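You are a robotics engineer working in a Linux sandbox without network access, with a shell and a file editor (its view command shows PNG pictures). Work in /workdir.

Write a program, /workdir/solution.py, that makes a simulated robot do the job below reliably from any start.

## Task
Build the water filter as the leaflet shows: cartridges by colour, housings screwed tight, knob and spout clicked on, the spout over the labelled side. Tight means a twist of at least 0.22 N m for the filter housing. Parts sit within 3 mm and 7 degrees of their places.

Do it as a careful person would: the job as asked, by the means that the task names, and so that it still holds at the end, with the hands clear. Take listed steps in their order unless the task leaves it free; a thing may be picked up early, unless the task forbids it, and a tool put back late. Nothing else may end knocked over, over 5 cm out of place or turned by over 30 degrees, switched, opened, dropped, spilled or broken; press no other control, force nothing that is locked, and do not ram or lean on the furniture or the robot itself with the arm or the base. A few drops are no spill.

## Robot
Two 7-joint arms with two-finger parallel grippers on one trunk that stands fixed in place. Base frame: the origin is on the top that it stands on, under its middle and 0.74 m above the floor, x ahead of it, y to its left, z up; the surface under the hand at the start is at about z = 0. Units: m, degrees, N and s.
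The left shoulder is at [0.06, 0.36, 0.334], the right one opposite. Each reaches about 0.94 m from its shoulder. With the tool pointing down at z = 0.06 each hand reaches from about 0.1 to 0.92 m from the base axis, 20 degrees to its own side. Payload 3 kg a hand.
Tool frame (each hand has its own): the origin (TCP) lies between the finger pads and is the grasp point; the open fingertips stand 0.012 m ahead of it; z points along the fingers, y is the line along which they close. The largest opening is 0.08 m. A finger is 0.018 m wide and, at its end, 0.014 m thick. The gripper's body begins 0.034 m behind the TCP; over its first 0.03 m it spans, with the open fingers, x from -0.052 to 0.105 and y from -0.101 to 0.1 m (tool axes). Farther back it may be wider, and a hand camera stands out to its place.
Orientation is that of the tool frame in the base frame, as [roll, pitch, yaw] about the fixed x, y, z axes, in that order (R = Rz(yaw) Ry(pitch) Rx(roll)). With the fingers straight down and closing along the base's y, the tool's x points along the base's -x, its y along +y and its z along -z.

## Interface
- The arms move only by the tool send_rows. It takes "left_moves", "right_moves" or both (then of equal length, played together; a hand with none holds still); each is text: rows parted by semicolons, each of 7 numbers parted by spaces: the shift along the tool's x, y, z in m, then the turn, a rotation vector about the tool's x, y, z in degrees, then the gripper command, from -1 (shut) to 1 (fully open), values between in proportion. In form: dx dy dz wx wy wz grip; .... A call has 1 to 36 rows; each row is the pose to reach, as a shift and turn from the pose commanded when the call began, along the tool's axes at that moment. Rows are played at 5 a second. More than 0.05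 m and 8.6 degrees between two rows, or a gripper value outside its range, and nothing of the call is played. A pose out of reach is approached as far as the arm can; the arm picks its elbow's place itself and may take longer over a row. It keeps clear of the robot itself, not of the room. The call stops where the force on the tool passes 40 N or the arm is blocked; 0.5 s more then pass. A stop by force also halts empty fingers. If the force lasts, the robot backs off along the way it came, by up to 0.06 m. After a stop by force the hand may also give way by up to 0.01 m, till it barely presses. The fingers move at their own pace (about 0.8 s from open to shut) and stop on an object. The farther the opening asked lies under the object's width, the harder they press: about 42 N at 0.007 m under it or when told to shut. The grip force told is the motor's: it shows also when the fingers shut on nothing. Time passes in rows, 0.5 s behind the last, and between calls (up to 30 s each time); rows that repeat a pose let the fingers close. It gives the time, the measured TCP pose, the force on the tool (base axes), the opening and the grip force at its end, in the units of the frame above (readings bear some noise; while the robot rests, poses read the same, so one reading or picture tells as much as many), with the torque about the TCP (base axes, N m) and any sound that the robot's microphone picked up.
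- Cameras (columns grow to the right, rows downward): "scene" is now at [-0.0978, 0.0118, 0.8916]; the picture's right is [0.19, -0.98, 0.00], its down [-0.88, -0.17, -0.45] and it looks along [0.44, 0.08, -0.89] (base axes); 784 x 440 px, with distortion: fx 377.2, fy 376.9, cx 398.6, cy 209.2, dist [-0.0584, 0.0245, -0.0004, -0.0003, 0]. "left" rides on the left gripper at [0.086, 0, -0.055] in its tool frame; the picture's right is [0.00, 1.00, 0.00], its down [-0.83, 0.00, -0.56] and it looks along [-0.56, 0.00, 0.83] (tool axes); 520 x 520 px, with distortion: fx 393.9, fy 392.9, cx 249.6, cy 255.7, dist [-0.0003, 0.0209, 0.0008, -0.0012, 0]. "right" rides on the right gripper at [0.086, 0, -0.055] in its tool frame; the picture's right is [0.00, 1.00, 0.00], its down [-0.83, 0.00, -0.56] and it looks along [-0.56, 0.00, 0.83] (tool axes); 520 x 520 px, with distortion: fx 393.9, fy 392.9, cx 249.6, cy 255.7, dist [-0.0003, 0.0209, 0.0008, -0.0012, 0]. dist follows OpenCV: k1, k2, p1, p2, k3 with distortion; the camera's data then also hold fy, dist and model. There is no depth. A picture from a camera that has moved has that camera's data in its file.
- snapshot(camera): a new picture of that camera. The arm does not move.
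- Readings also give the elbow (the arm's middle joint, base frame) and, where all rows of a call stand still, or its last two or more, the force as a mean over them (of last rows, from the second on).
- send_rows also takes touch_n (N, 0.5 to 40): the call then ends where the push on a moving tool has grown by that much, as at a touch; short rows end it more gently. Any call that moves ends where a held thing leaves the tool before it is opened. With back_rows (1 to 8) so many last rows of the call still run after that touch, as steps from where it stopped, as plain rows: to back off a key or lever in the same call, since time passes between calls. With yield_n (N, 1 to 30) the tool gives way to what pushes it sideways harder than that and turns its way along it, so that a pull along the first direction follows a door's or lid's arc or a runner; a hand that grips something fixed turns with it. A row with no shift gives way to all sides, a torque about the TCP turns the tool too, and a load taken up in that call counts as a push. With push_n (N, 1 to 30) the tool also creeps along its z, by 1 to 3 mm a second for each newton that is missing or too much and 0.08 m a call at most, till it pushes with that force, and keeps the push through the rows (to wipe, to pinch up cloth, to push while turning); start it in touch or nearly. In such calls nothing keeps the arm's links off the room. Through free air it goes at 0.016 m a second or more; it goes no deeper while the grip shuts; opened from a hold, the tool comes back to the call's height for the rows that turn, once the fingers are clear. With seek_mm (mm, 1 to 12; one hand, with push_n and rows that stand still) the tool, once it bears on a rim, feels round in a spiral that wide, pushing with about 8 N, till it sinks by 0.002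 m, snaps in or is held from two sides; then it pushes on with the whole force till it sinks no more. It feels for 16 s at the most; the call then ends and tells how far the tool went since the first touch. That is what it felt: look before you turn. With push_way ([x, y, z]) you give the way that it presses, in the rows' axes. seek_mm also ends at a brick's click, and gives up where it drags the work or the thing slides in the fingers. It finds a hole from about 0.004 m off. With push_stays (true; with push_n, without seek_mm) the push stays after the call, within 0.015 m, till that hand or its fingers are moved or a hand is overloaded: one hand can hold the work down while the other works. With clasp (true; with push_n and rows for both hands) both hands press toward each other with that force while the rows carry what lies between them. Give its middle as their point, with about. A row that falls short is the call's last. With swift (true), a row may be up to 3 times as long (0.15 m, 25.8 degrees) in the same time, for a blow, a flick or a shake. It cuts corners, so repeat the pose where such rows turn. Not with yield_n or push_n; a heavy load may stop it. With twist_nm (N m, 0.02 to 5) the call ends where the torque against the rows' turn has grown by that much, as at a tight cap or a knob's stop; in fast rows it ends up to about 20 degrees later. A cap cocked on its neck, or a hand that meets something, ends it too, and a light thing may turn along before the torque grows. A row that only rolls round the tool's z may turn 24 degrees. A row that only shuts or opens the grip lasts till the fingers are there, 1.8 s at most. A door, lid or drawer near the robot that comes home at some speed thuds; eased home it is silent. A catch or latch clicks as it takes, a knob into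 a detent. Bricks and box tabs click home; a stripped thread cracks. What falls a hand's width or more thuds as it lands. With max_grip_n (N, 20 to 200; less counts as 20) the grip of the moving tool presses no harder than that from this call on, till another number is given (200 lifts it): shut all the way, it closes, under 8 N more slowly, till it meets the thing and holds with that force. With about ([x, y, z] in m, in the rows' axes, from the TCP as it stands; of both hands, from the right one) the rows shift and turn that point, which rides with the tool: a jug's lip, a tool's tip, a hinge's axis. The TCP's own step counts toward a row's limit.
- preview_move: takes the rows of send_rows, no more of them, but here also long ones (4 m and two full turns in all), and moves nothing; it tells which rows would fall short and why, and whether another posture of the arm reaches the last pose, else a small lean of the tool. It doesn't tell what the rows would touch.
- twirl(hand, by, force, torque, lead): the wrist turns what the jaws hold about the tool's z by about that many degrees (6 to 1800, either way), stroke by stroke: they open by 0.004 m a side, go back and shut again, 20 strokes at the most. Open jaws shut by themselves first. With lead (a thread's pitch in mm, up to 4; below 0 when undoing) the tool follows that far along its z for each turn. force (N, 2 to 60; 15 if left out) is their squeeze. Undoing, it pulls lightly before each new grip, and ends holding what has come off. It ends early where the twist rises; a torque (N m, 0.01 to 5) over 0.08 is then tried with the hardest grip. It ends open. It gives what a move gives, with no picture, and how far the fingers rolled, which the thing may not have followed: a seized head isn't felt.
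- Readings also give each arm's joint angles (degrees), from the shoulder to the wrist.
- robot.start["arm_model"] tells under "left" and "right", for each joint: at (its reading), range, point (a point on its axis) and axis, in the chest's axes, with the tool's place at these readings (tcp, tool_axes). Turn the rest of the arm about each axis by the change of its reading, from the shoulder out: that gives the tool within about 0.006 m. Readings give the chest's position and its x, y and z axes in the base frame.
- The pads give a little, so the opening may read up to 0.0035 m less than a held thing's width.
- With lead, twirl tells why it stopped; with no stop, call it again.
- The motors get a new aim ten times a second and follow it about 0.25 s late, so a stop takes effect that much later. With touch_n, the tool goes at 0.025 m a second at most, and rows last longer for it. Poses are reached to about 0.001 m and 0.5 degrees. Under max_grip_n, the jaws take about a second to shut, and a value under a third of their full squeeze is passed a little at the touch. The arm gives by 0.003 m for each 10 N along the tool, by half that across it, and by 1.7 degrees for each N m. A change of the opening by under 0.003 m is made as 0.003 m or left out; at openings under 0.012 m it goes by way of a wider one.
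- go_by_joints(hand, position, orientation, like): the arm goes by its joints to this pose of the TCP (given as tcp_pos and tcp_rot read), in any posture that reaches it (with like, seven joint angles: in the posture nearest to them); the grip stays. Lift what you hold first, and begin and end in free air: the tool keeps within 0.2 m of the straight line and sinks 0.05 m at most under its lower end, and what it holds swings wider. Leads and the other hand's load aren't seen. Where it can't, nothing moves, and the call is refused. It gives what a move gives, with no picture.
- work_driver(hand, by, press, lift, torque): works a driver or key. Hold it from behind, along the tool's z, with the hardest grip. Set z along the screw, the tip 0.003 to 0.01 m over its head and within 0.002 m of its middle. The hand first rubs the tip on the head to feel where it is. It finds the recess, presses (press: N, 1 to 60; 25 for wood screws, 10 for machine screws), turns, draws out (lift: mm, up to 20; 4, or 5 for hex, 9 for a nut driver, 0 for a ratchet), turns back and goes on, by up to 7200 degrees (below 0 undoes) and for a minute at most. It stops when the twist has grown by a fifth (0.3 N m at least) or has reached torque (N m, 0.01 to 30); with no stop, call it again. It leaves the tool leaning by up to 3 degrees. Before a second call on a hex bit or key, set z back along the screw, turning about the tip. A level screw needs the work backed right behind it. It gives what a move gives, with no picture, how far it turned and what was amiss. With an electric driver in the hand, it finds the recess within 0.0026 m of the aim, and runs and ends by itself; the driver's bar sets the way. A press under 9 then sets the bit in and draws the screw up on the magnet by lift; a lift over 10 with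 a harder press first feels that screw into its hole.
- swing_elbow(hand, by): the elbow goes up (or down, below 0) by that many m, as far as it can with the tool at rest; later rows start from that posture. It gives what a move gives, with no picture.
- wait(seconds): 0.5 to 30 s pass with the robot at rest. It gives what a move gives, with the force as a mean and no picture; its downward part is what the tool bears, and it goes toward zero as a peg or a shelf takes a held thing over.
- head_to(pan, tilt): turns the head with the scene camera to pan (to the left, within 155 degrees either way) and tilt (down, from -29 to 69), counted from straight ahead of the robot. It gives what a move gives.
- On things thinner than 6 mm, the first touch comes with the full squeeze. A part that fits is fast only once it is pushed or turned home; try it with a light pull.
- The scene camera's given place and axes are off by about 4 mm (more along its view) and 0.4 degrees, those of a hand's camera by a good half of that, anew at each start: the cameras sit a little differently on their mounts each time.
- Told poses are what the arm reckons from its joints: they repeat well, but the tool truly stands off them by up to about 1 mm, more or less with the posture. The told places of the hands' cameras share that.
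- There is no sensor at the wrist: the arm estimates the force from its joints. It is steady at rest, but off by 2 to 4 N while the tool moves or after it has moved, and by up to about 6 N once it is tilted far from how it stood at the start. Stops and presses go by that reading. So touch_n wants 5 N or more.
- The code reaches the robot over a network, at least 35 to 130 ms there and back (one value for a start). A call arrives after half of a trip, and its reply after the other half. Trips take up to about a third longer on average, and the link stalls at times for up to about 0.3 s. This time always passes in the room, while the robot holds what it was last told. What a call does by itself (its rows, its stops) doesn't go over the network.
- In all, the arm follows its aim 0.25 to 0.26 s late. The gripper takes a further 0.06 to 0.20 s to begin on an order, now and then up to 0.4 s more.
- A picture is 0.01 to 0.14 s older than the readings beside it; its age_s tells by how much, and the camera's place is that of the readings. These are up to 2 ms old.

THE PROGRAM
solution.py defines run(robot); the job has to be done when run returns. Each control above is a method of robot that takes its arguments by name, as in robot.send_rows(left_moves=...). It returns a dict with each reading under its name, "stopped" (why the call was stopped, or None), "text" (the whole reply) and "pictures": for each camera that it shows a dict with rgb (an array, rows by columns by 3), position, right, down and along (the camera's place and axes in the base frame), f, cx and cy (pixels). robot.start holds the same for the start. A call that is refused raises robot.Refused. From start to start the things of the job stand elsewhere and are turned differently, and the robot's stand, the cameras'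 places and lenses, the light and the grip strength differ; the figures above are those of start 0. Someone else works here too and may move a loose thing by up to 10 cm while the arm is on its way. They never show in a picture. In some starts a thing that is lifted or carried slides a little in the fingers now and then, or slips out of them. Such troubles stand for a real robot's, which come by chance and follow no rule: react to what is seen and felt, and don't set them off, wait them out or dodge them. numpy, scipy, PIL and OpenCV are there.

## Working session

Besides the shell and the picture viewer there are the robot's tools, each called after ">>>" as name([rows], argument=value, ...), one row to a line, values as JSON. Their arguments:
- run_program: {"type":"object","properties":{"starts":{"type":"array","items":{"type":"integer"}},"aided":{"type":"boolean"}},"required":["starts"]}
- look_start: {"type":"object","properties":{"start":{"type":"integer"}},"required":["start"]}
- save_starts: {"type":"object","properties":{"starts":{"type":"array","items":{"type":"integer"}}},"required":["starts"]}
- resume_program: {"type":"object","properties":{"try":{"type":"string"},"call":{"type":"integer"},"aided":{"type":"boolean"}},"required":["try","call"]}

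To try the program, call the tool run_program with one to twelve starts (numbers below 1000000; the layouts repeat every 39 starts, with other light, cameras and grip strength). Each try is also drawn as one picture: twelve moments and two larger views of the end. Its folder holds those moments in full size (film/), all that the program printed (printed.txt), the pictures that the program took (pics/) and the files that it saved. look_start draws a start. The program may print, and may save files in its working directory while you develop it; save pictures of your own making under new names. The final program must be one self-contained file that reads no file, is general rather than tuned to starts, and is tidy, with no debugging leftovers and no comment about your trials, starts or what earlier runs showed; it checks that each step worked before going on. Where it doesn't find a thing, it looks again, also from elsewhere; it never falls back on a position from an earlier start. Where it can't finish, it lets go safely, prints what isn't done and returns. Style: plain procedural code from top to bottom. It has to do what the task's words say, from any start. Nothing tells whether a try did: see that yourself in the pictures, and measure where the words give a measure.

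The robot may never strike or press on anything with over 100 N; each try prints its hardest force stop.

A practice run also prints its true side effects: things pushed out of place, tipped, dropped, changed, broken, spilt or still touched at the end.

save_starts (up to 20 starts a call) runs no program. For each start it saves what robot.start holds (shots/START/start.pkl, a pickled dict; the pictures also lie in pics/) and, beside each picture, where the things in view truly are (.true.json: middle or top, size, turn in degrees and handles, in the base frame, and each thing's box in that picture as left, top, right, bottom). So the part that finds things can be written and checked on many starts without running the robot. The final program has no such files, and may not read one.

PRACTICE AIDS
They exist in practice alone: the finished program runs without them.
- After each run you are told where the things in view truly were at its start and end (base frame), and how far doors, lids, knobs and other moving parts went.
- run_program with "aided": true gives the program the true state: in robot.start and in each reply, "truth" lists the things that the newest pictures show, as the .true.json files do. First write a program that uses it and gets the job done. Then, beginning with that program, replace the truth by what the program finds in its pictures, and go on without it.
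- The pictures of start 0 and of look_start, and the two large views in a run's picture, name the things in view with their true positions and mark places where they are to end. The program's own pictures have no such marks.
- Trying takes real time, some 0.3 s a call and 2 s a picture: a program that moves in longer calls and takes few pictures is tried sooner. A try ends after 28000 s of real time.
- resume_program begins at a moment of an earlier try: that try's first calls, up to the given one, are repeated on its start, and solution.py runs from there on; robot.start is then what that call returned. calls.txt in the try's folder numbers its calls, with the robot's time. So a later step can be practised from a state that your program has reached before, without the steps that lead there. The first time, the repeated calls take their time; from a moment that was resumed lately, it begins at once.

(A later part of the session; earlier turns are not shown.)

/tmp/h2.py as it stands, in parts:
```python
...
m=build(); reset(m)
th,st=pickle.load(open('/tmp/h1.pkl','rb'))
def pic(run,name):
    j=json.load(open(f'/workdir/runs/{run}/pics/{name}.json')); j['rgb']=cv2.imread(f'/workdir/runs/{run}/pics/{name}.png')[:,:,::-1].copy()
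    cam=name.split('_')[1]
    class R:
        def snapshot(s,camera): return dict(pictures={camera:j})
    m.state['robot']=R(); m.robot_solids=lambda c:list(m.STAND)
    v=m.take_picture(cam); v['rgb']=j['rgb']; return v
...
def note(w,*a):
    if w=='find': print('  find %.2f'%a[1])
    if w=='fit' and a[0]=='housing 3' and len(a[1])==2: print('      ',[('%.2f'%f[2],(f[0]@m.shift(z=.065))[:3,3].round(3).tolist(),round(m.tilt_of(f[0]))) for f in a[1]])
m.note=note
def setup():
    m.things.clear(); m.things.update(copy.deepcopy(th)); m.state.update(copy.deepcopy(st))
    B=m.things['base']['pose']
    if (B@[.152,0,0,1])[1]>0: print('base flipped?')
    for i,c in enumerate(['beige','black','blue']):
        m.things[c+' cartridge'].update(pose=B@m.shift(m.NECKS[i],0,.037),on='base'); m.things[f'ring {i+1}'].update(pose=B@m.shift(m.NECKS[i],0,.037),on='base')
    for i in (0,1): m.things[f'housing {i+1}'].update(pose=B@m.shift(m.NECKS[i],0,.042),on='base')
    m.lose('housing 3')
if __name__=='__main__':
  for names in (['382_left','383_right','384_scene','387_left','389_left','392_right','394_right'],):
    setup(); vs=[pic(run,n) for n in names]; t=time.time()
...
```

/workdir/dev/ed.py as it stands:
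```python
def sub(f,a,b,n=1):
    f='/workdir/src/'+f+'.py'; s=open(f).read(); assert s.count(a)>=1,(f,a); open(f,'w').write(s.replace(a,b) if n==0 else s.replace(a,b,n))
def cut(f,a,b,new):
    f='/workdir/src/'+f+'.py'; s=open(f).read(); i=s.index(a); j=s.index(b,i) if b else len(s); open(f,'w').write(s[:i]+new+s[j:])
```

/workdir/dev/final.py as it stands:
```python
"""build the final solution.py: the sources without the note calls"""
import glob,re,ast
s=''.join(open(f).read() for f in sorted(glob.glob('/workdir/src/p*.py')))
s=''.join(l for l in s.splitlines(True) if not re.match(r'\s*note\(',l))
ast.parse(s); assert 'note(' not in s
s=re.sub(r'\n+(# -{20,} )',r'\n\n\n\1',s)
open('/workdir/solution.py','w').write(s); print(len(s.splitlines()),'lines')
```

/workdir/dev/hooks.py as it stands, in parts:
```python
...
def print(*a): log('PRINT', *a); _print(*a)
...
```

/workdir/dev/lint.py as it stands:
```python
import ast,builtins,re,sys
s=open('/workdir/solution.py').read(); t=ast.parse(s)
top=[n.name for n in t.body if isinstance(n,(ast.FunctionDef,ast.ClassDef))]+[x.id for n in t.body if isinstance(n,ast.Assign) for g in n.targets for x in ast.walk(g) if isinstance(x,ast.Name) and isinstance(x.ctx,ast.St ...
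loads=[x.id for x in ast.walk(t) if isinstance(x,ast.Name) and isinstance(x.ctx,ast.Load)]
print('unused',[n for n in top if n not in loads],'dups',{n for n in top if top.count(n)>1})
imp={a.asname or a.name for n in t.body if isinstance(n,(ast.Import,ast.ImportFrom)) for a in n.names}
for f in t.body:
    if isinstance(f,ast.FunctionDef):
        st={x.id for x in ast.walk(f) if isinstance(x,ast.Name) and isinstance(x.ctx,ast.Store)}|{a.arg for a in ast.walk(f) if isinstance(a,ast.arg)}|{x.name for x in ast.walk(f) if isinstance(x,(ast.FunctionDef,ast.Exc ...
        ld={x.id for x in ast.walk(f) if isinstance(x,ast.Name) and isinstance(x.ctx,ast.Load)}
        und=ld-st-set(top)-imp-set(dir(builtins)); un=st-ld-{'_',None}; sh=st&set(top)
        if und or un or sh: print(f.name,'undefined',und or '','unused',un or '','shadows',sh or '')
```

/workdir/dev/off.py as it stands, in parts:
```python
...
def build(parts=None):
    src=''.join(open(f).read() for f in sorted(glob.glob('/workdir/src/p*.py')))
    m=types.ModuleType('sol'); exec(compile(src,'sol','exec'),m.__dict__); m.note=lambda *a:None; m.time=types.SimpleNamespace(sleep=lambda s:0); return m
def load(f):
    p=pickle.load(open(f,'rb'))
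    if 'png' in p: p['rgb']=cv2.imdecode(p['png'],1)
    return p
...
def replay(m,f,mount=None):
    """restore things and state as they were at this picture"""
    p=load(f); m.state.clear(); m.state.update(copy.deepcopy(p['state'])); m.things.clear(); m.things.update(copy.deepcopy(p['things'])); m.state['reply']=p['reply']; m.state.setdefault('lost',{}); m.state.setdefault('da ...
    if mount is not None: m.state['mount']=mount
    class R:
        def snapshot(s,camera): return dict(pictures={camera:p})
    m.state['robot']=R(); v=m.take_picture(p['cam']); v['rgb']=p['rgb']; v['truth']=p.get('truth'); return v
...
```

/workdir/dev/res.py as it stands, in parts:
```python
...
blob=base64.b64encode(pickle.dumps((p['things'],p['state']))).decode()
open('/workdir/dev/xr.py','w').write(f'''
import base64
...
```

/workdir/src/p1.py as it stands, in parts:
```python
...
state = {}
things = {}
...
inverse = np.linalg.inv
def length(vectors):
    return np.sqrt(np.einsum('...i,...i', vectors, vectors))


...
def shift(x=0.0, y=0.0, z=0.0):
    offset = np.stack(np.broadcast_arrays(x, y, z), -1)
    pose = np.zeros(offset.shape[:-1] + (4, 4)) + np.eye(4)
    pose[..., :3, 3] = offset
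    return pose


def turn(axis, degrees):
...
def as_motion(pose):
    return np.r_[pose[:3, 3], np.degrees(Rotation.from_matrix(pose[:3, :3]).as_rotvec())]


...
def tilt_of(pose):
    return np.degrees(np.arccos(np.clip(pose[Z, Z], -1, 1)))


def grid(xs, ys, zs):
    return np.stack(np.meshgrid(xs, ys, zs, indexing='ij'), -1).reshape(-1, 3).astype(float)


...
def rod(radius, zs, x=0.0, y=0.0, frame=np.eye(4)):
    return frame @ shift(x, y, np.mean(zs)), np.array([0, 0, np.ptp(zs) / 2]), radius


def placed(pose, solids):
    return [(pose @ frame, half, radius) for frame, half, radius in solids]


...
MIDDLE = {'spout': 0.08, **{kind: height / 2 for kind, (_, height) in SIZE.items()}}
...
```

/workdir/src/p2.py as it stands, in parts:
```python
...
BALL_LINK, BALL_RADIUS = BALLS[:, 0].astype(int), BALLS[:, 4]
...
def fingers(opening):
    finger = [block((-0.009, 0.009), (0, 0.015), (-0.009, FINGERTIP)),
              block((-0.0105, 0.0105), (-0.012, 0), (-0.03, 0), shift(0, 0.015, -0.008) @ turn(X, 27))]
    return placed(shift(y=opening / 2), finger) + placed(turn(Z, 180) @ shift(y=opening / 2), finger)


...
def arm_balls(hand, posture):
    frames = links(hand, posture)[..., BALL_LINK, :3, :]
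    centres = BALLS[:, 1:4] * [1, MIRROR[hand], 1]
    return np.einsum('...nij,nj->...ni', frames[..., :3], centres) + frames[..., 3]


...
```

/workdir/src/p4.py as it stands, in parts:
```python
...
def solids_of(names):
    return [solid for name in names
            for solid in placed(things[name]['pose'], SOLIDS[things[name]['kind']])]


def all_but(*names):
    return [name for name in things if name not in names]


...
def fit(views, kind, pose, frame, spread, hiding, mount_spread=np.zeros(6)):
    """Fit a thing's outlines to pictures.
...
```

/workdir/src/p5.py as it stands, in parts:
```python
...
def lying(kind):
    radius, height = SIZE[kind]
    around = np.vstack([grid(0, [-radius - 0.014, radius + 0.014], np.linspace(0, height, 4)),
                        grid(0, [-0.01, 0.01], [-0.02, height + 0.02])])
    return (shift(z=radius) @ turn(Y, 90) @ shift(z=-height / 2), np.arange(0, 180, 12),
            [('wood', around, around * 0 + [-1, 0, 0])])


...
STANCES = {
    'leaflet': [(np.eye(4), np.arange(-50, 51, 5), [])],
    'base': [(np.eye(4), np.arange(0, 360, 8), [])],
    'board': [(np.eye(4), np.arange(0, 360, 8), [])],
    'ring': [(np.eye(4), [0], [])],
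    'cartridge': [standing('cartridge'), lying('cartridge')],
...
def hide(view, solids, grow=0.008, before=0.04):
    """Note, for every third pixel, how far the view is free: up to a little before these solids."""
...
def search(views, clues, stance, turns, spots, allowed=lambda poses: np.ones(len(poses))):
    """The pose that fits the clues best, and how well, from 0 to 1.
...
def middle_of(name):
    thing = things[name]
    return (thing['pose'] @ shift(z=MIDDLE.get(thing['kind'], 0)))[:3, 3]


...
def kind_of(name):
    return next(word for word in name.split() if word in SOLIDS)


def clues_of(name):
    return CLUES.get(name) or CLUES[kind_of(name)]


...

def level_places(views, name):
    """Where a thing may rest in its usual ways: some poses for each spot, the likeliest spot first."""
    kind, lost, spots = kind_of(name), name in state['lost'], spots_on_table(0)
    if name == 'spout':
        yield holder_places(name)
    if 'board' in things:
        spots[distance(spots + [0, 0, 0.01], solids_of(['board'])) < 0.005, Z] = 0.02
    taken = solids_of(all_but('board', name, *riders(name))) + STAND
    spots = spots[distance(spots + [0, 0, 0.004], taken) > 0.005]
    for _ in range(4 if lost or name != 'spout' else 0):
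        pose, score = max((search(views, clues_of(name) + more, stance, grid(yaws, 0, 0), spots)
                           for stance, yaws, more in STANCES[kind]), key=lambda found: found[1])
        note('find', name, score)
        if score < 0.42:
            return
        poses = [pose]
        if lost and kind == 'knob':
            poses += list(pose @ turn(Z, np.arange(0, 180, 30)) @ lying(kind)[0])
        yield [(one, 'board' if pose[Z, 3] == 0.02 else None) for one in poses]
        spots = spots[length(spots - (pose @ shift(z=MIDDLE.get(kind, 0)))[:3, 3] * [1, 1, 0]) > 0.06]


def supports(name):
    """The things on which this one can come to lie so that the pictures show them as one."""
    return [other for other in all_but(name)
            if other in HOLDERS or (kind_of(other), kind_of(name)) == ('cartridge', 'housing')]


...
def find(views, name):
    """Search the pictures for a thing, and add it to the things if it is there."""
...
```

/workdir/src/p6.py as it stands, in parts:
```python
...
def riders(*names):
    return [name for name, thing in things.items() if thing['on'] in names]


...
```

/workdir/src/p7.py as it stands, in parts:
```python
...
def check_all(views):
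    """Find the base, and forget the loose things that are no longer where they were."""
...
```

View /tmp/a.png

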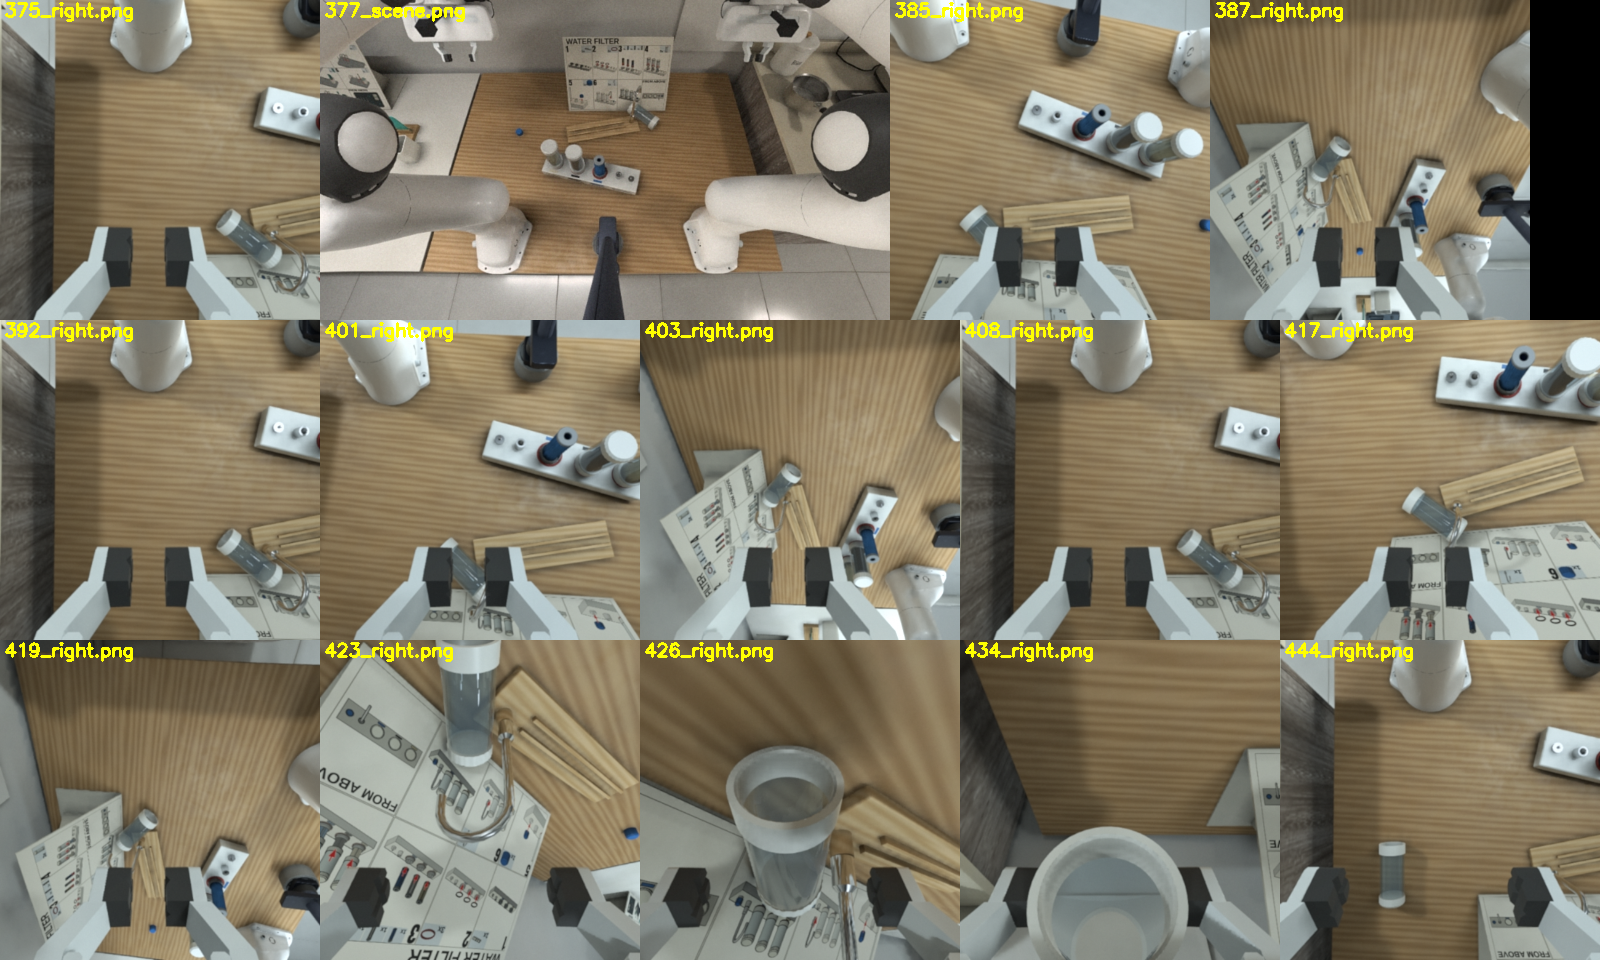

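```bash
cd /workdir && python3 - <<'E'
import sys; sys.path.insert(0,'dev')
from ed import *
s=open('src/p5.py').read()
a=s.index("    for _ in range(4 if lost or name != 'spout' else 0):")
b=s.index("def supports(name):")
new='''    for near in [False, True, False, False, False] if lost else [False] * 4 * (name != 'spout'):
        tried = spots[np.argsort(length(spots[:, :2] - state['lost'][name]))[:700]] if near else spots
        found = [search(views, clues_of(name) + more, stance, grid(yaws, 0, 0), tried)
                 for stance, yaws, more in STANCES[kind]]
        pose, best = max(found, key=lambda one: one[1])
        note('find', name, best)
        if best > 0.42:
            poses = [one for one, score in found if score >= best - 0.1 * lost]
            if lost and kind == 'knob':
                poses += list(pose @ turn(Z, np.arange(0, 180, 30)) @ lying(kind)[0])
            yield [(one, 'board' if one[Z, 3] == 0.02 else None) for one in poses]
            spots = spots[length(spots - (pose @ shift(z=MIDDLE.get(kind, 0)))[:3, 3] * [1, 1, 0]) > 0.06]
        elif not near:
            return


'''
open('src/p5.py','w').write(s[:a]+new+s[b:])
E
diff src_bak10/p5.py src/p5.py
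```

```text
273,277c273,285
<     for _ in range(4 if lost or name != 'spout' else 0):
<         pose, score = max((search(views, clues_of(name) + more, stance, grid(yaws, 0, 0), spots)
<                            for stance, yaws, more in STANCES[kind]), key=lambda found: found[1])
<         note('find', name, score)
<         if score < 0.42:
---
>     for near in [False, True, False, False, False] if lost else [False] * 4 * (name != 'spout'):
>         tried = spots[np.argsort(length(spots[:, :2] - state['lost'][name]))[:700]] if near else spots
>         found = [search(views, clues_of(name) + more, stance, grid(yaws, 0, 0), tried)
>                  for stance, yaws, more in STANCES[kind]]
>         pose, best = max(found, key=lambda one: one[1])
>         note('find', name, best)
>         if best > 0.42:
>             poses = [one for one, score in found if score >= best - 0.1 * lost]
>             if lost and kind == 'knob':
>                 poses += list(pose @ turn(Z, np.arange(0, 180, 30)) @ lying(kind)[0])
>             yield [(one, 'board' if one[Z, 3] == 0.02 else None) for one in poses]
>             spots = spots[length(spots - (pose @ shift(z=MIDDLE.get(kind, 0)))[:3, 3] * [1, 1, 0]) > 0.06]
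>         elif not near:
279,283d286
<         poses = [pose]
<         if lost and kind == 'knob':
<             poses += list(pose @ turn(Z, np.arange(0, 180, 30)) @ lying(kind)[0])
<         yield [(one, 'board' if pose[Z, 3] == 0.02 else None) for one in poses]
<         spots = spots[length(spots - (pose @ shift(z=MIDDLE.get(kind, 0)))[:3, 3] * [1, 1, 0]) > 0.06]
```

```bash
cd /workdir && cat > /tmp/h4.py <<'E'
import sys
exec(open('/tmp/h2.py').read().split("if __name__")[0])
import types
if sys.argv[1]=='old':
    s=open('/workdir/src_bak10/p5.py').read(); exec(s[s.index('def level_places'):s.index('def supports')],m.__dict__)
m.note=lambda *a:None
for names in (['382_left','383_right','384_scene','387_left','389_left','392_right','394_right'],['398_left','399_right','400_scene','403_left','405_left','408_right','410_right'],['414_left','415_right','416_scene','419_left','421_left','424_right','426_right']):
  for seed in (1,2):
    setup(); m.state['random']=np.random.default_rng(seed); vs=[pic(run,n) for n in names]; t=time.time(); m.check_all(vs)
    for v in vs:
        del v['free']; m.hide(v, v['robot']+m.solids_of(m.all_but('board',*m.riders('board'))))
    m.find(vs,'housing 3')
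    print(sys.argv[1],names[0],seed,(m.middle_of('housing 3'),round(m.tilt_of(m.things['housing 3']['pose']))) if 'housing 3' in m.things else None,round(time.time()-t),flush=True)
E
(OMP_NUM_THREADS=1 timeout 330 python3 /tmp/h4.py old > /tmp/o.txt 2>&1 & OMP_NUM_THREADS=1 timeout 330 python3 /tmp/h4.py new > /tmp/n.txt 2>&1; wait); cat /tmp/o.txt /tmp/n.txt
```

```text
old 382_left 1 (array([ 0.2401, -0.5101,  0.0285]), 90) 52
old 382_left 2 (array([ 0.238 , -0.5069,  0.0256]), 86) 65
old 398_left 1 (array([ 0.2379, -0.5075,  0.0276]), 90) 44
old 398_left 2 (array([ 0.2373, -0.5069,  0.0308]), 89) 41
old 414_left 1 (array([ 0.2363, -0.507 ,  0.0285]), 90) 28
old 414_left 2 (array([ 0.2379, -0.5088,  0.0285]), 90) 26
new 382_left 1 (array([ 0.2394, -0.5089,  0.0282]), 89) 20
new 382_left 2 (array([ 0.2386, -0.5082,  0.0271]), 89) 21
new 398_left 1 (array([ 0.2373, -0.5069,  0.0307]), 89) 31
new 398_left 2 (array([ 0.2376, -0.5072,  0.0286]), 90) 33
new 414_left 1 (array([ 0.2364, -0.507 ,  0.0285]), 90) 32
new 414_left 2 (array([ 0.2379, -0.5088,  0.0285]), 90) 29
```

```bash
cd /workdir && grep -n "^OVERHEAD\|^PARKED\|^ASIDE" -A1 src/p*.py | cut -c1-150; grep -n "def arm_balls" -A8 src/p2.py; grep -n "def joints" -A4 src/p*.py; ls runs/050_start259/pics | grep png | awk -F_ '$1>9 && $1<42' | tr '\n' ' '; cat > /tmp/h5.py <<'E'
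import sys
exec(open('/tmp/h2.py').read().split("if __name__")[0])
if sys.argv[1]=='old':
    s=open('/workdir/src_bak10/p5.py').read(); exec(s[s.index('def level_places'):s.index('def supports')],m.__dict__)
quiet=m.note; m.note=lambda *a:None
CAM=np.eye(4); CAM[:3,:3]=np.array([[0,1,0],[-.829,0,-.559],[-.559,0,.829]]).T; CAM[:3,3]=[.086,0,-.055]
def robot(v,post):
    s=list(m.STAND)
    for h in m.HANDS:
        shown=(m.BALL_LINK<7)|(h!=v['camera'])
        s+=[m.rod(r,(-.8*r,.8*r),frame=m.shift(*c)) for c,r in zip(m.arm_balls(h,np.array(post[h],float))[shown],m.BALL_RADIUS[shown])]
    if v['camera']!='scene': s+=m.placed(v['pose']@m.inverse(CAM),m.fingers(.08))
    v['robot']=s
m.things.clear(); m.things.update(copy.deepcopy(th)); m.state.update(copy.deepcopy(st))
names=[f.split('/')[-1][:-4] for f in sorted(glob.glob(f'/workdir/runs/{run}/pics/*.png'))]
mount={}
for h in m.HANDS:
    vs=[pic(run,n) for n in names if 10<int(n[:3])<36 and h in n]
    for v in vs: v['robot']=v['robot']+m.placed(v['pose']@m.inverse(CAM),m.fingers(.08))
    B=m.things['base']['pose']
    b,mount[h],sh=m.fit(vs,'base',B,B,[.004,.004,0,0,0,1],m.solids_of(m.all_but('base')),[.002,.002,.003,.25,.25,.25]); print(h,len(vs),sh,m.as_motion(mount[h]))
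st['mount']=mount
m.note=quiet if len(sys.argv)>2 else m.note
O,P,A=m.OVERHEAD,m.PARKED,m.ASIDE
posts=[(O,O)]*3+[(A[0],P),(A[1],P),(P,A[0]),(P,A[1])]
for names in (['382_left','383_right','384_scene','387_left','389_left','392_right','394_right'],['398_left','399_right','400_scene','403_left','405_left','408_right','410_right']):
  for seed in (1,):
    setup(); m.state['random']=np.random.default_rng(seed); vs=[pic(run,n) for n in names]; t=time.time()
    for v,p in zip(vs,posts): robot(v,dict(left=p[0],right=p[1]))
    m.check_all(vs); print(m.state['table'])
    for v in vs:
        del v['free']; m.hide(v, v['robot']+m.solids_of(m.all_but('board',*m.riders('board'))))
    m.find(vs,'housing 3')
    print(sys.argv[1],names[0],seed,(m.middle_of('housing 3'),round(m.tilt_of(m.things['housing 3']['pose']))) if 'housing 3' in m.things else None,round(time.time()-t),flush=True)
E
(OMP_NUM_THREADS=1 timeout 330 python3 /tmp/h5.py old v > /tmp/o.txt 2>&1 & OMP_NUM_THREADS=1 timeout 330 python3 /tmp/h5.py new v > /tmp/n.txt 2>&1; wait); cut -c1-120 /tmp/o.txt | awk '!/^  *\[/ || (++k%3==0)'; echo; cut -c1-120 /tmp/n.txt | awk '!/^  *\[/ || (++k%3==0)'
```

```text
src/p2.py:12:PARKED = np.array([25., -22, -45, 90, 0, 100, -30])
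src/p2.py:13:OVERHEAD = np.array([0., -19, 0, 117, 0, 117, 0])
src/p2.py:14:ASIDE = np.array([[23., 7, 0, 91, 18, 122, 27], [-17, -33, -3, 124, 0, 90, -106]])
src/p2.py-15-FINGERTIP = 0.013
61:def arm_balls(hand, posture):
62-    frames = links(hand, posture)[..., BALL_LINK, :3, :]
63-    centres = BALLS[:, 1:4] * [1, MIRROR[hand], 1]
64-    return np.einsum('...nij,nj->...ni', frames[..., :3], centres) + frames[..., 3]
65-
66-
67-def postures(hand, tool):
68-    """The postures that reach a tool pose, for the last joint in steps of four degrees."""
69-    mirror = MIRROR[hand]
src/p3.py:14:def joints(hand):
src/p3.py-15-    return reading(hand, 'joint angles')
src/p3.py-16-
src/p3.py-17-
src/p3.py-18-def tool_pose(hand):
013_left.png 016_left.png 018_left.png 021_left.png 026_right.png 029_right.png 032_right.png 034_right.png 038_left.png 039_right.png 040_scene.png left 4 0.7847846636906636 [ 0.0012  0.0002  0.0015 -0.0175 -0.0287  0.1837]
right 4 0.7882708601037564 [ 0.0013  0.0006  0.0081 -0.0902  0.0883 -0.4379]
(np.float64(0.7800000000000005), np.float64(-0.6199999999999998), np.float64(0.5700000000000013))
  find 0.63
       [('0.19', [0.258, -0.485, 0.065], 0), ('0.22', [0.262, -0.481, 0.065], 180)]
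  find 0.64
       [('0.06', [0.374, 0.576, 0.065], 0), ('0.09', [0.376, 0.582, 0.065], 180)]
  find 0.61
       [('0.11', [0.521, 0.571, 0.028], 90), ('0.11', [0.518, 0.57, 0.028], 90)]
  find 0.61
       [('0.06', [0.291, 0.58, 0.065], 0), ('0.07', [0.293, 0.581, 0.065], 180)]
  find 0.71
  find 0.67
  find 0.66
       [('0.19', [0.176, -0.599, 0.059], 54), ('0.22', [0.174, -0.601, 0.059], 126)]
       [('0.14', [0.234, -0.508, 0.092], 17), ('0.19', [0.251, -0.513, 0.092], 163)]
       [('0.15', [0.244, -0.504, 0.088], 7), ('0.15', [0.246, -0.502, 0.088], 173)]
  find 0.80
  find 0.74
  find 0.69
       [('0.08', [0.714, -0.455, 0.122], 44), ('0.08', [0.716, -0.456, 0.122], 136)]
       [('0.22', [0.765, -0.585, 0.059], 57), ('0.16', [0.77, -0.586, 0.063], 120)]
       [('0.07', [0.537, 0.58, 0.109], 86), ('0.07', [0.538, 0.578, 0.109], 94)]
old 382_left 1 None 69
(np.float64(0.7800000000000005), np.float64(-0.6199999999999998), np.float64(0.5700000000000013))
  find 0.65
       [('0.08', [0.365, 0.571, 0.065], 0), ('0.11', [0.369, 0.583, 0.065], 180)]
  find 0.63
       [('0.48', [0.24, -0.503, 0.028], 90), ('0.65', [0.24, -0.503, 0.028], 90)]
  find 0.69
  find 0.69
  find 0.69
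       [('0.19', [0.188, -0.599, 0.075], 38), ('0.23', [0.189, -0.602, 0.075], 142)]
       [('0.16', [0.191, -0.598, 0.076], 41), ('0.20', [0.188, -0.6, 0.076], 139)]
       [('0.18', [0.189, -0.599, 0.075], 40), ('0.21', [0.189, -0.602, 0.075], 140)]
old 398_left 1 (array([ 0.2404, -0.5033,  0.0285]), 90) 32

left 4 0.7847846636906636 [ 0.0012  0.0002  0.0015 -0.0175 -0.0287  0.1837]
right 4 0.7882708601037564 [ 0.0013  0.0006  0.0081 -0.0902  0.0883 -0.4379]
(np.float64(0.7800000000000005), np.float64(-0.6199999999999998), np.float64(0.5700000000000013))
  find 0.63
       [('0.19', [0.258, -0.485, 0.065], 0), ('0.22', [0.262, -0.481, 0.065], 180)]
       [('0.57', [0.241, -0.504, 0.021], 86), ('0.63', [0.241, -0.503, 0.028], 90)]
  find 0.71
  find 0.67
  find 0.67
       [('0.19', [0.18, -0.6, 0.06], 52), ('0.23', [0.179, -0.603, 0.06], 128)]
       [('0.13', [0.237, -0.507, 0.094], 20), ('0.15', [0.237, -0.509, 0.094], 160)]
       [('0.14', [0.252, -0.508, 0.088], 12), ('0.14', [0.244, -0.505, 0.088], 168)]
new 382_left 1 (array([ 0.2405, -0.503 ,  0.0285]), 90) 23
(np.float64(0.7800000000000005), np.float64(-0.6199999999999998), np.float64(0.5700000000000013))
  find 0.65
       [('0.08', [0.365, 0.571, 0.065], 0), ('0.11', [0.369, 0.583, 0.065], 180)]
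       [('0.48', [0.241, -0.503, 0.028], 90), ('0.65', [0.24, -0.503, 0.028], 90)]
  find 0.69
  find 0.69
  find 0.69
       [('0.17', [0.191, -0.598, 0.075], 40), ('0.21', [0.189, -0.601, 0.075], 140)]
       [('0.19', [0.189, -0.6, 0.075], 38), ('0.22', [0.19, -0.602, 0.075], 142)]
       [('0.19', [0.189, -0.599, 0.077], 38), ('0.22', [0.189, -0.602, 0.077], 142)]
new 398_left 1 (array([ 0.2404, -0.5033,  0.0285]), 90) 31
```

```bash
cd /workdir && python3 dev/final.py && python3 dev/lint.py; awk 'length>110' solution.py; grep -n "note(" solution.py; cp solution.py dev/final_v5.py; cp -r src src_bak11; cat > /tmp/r5.py <<'E'
import sys,time,os,glob; sys.path.insert(0,'/workdir/dev')
from off import *
m=build(); new=m.level_places
s=open('/workdir/src_bak10/p5.py').read(); exec(s[s.index('def level_places'):s.index('def supports')],m.__dict__); old=m.level_places
for r in sorted(glob.glob('/workdir/runs/047_*')+glob.glob('/workdir/runs/045_*')):
    fs=sorted(glob.glob(r+'/c0*.pkl')); ps=[]
    for f in fs:
        p=pickle.load(open(f,'rb')); ps.append((p['cam'],[n for n in p['state'].get('lost',{}) if n not in p['things']]))
    seen=set()
    for i,(cam,lost) in enumerate(ps):
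        if cam!='scene' or not lost or lost[0] in seen or i+4>=len(fs): continue
        seen.add(lost[0]); out=[]
        for fn in (old,new):
            m.level_places=fn; vs=[replay(m,f) for f in fs[i-2:i+5]]; t=time.time()
            if not m.check_all(vs): continue
            for v in vs:
                del v['free']; m.hide(v, v['robot']+m.solids_of(m.all_but('board',*m.riders('board'))))
            m.find(vs,lost[0])
            tr=[np.array(q['centre']) for v in vs for q in v['truth'] or [] if m.kind_of(lost[0]) in q['name']]
            out.append((round(1000*min([np.linalg.norm(c-m.middle_of(lost[0])) for c in tr],default=9)),round(m.tilt_of(m.things[lost[0]]['pose'])),round(time.time()-t)) if lost[0] in m.things else None)
        print(r[-12:],lost[0],out,flush=True)
E
OMP_NUM_THREADS=1 nohup nice -n 15 timeout 2000 python3 /tmp/r5.py > /tmp/r5.txt 2>&1 &
```

```text
2168 lines
unused ['run'] dups set()
```

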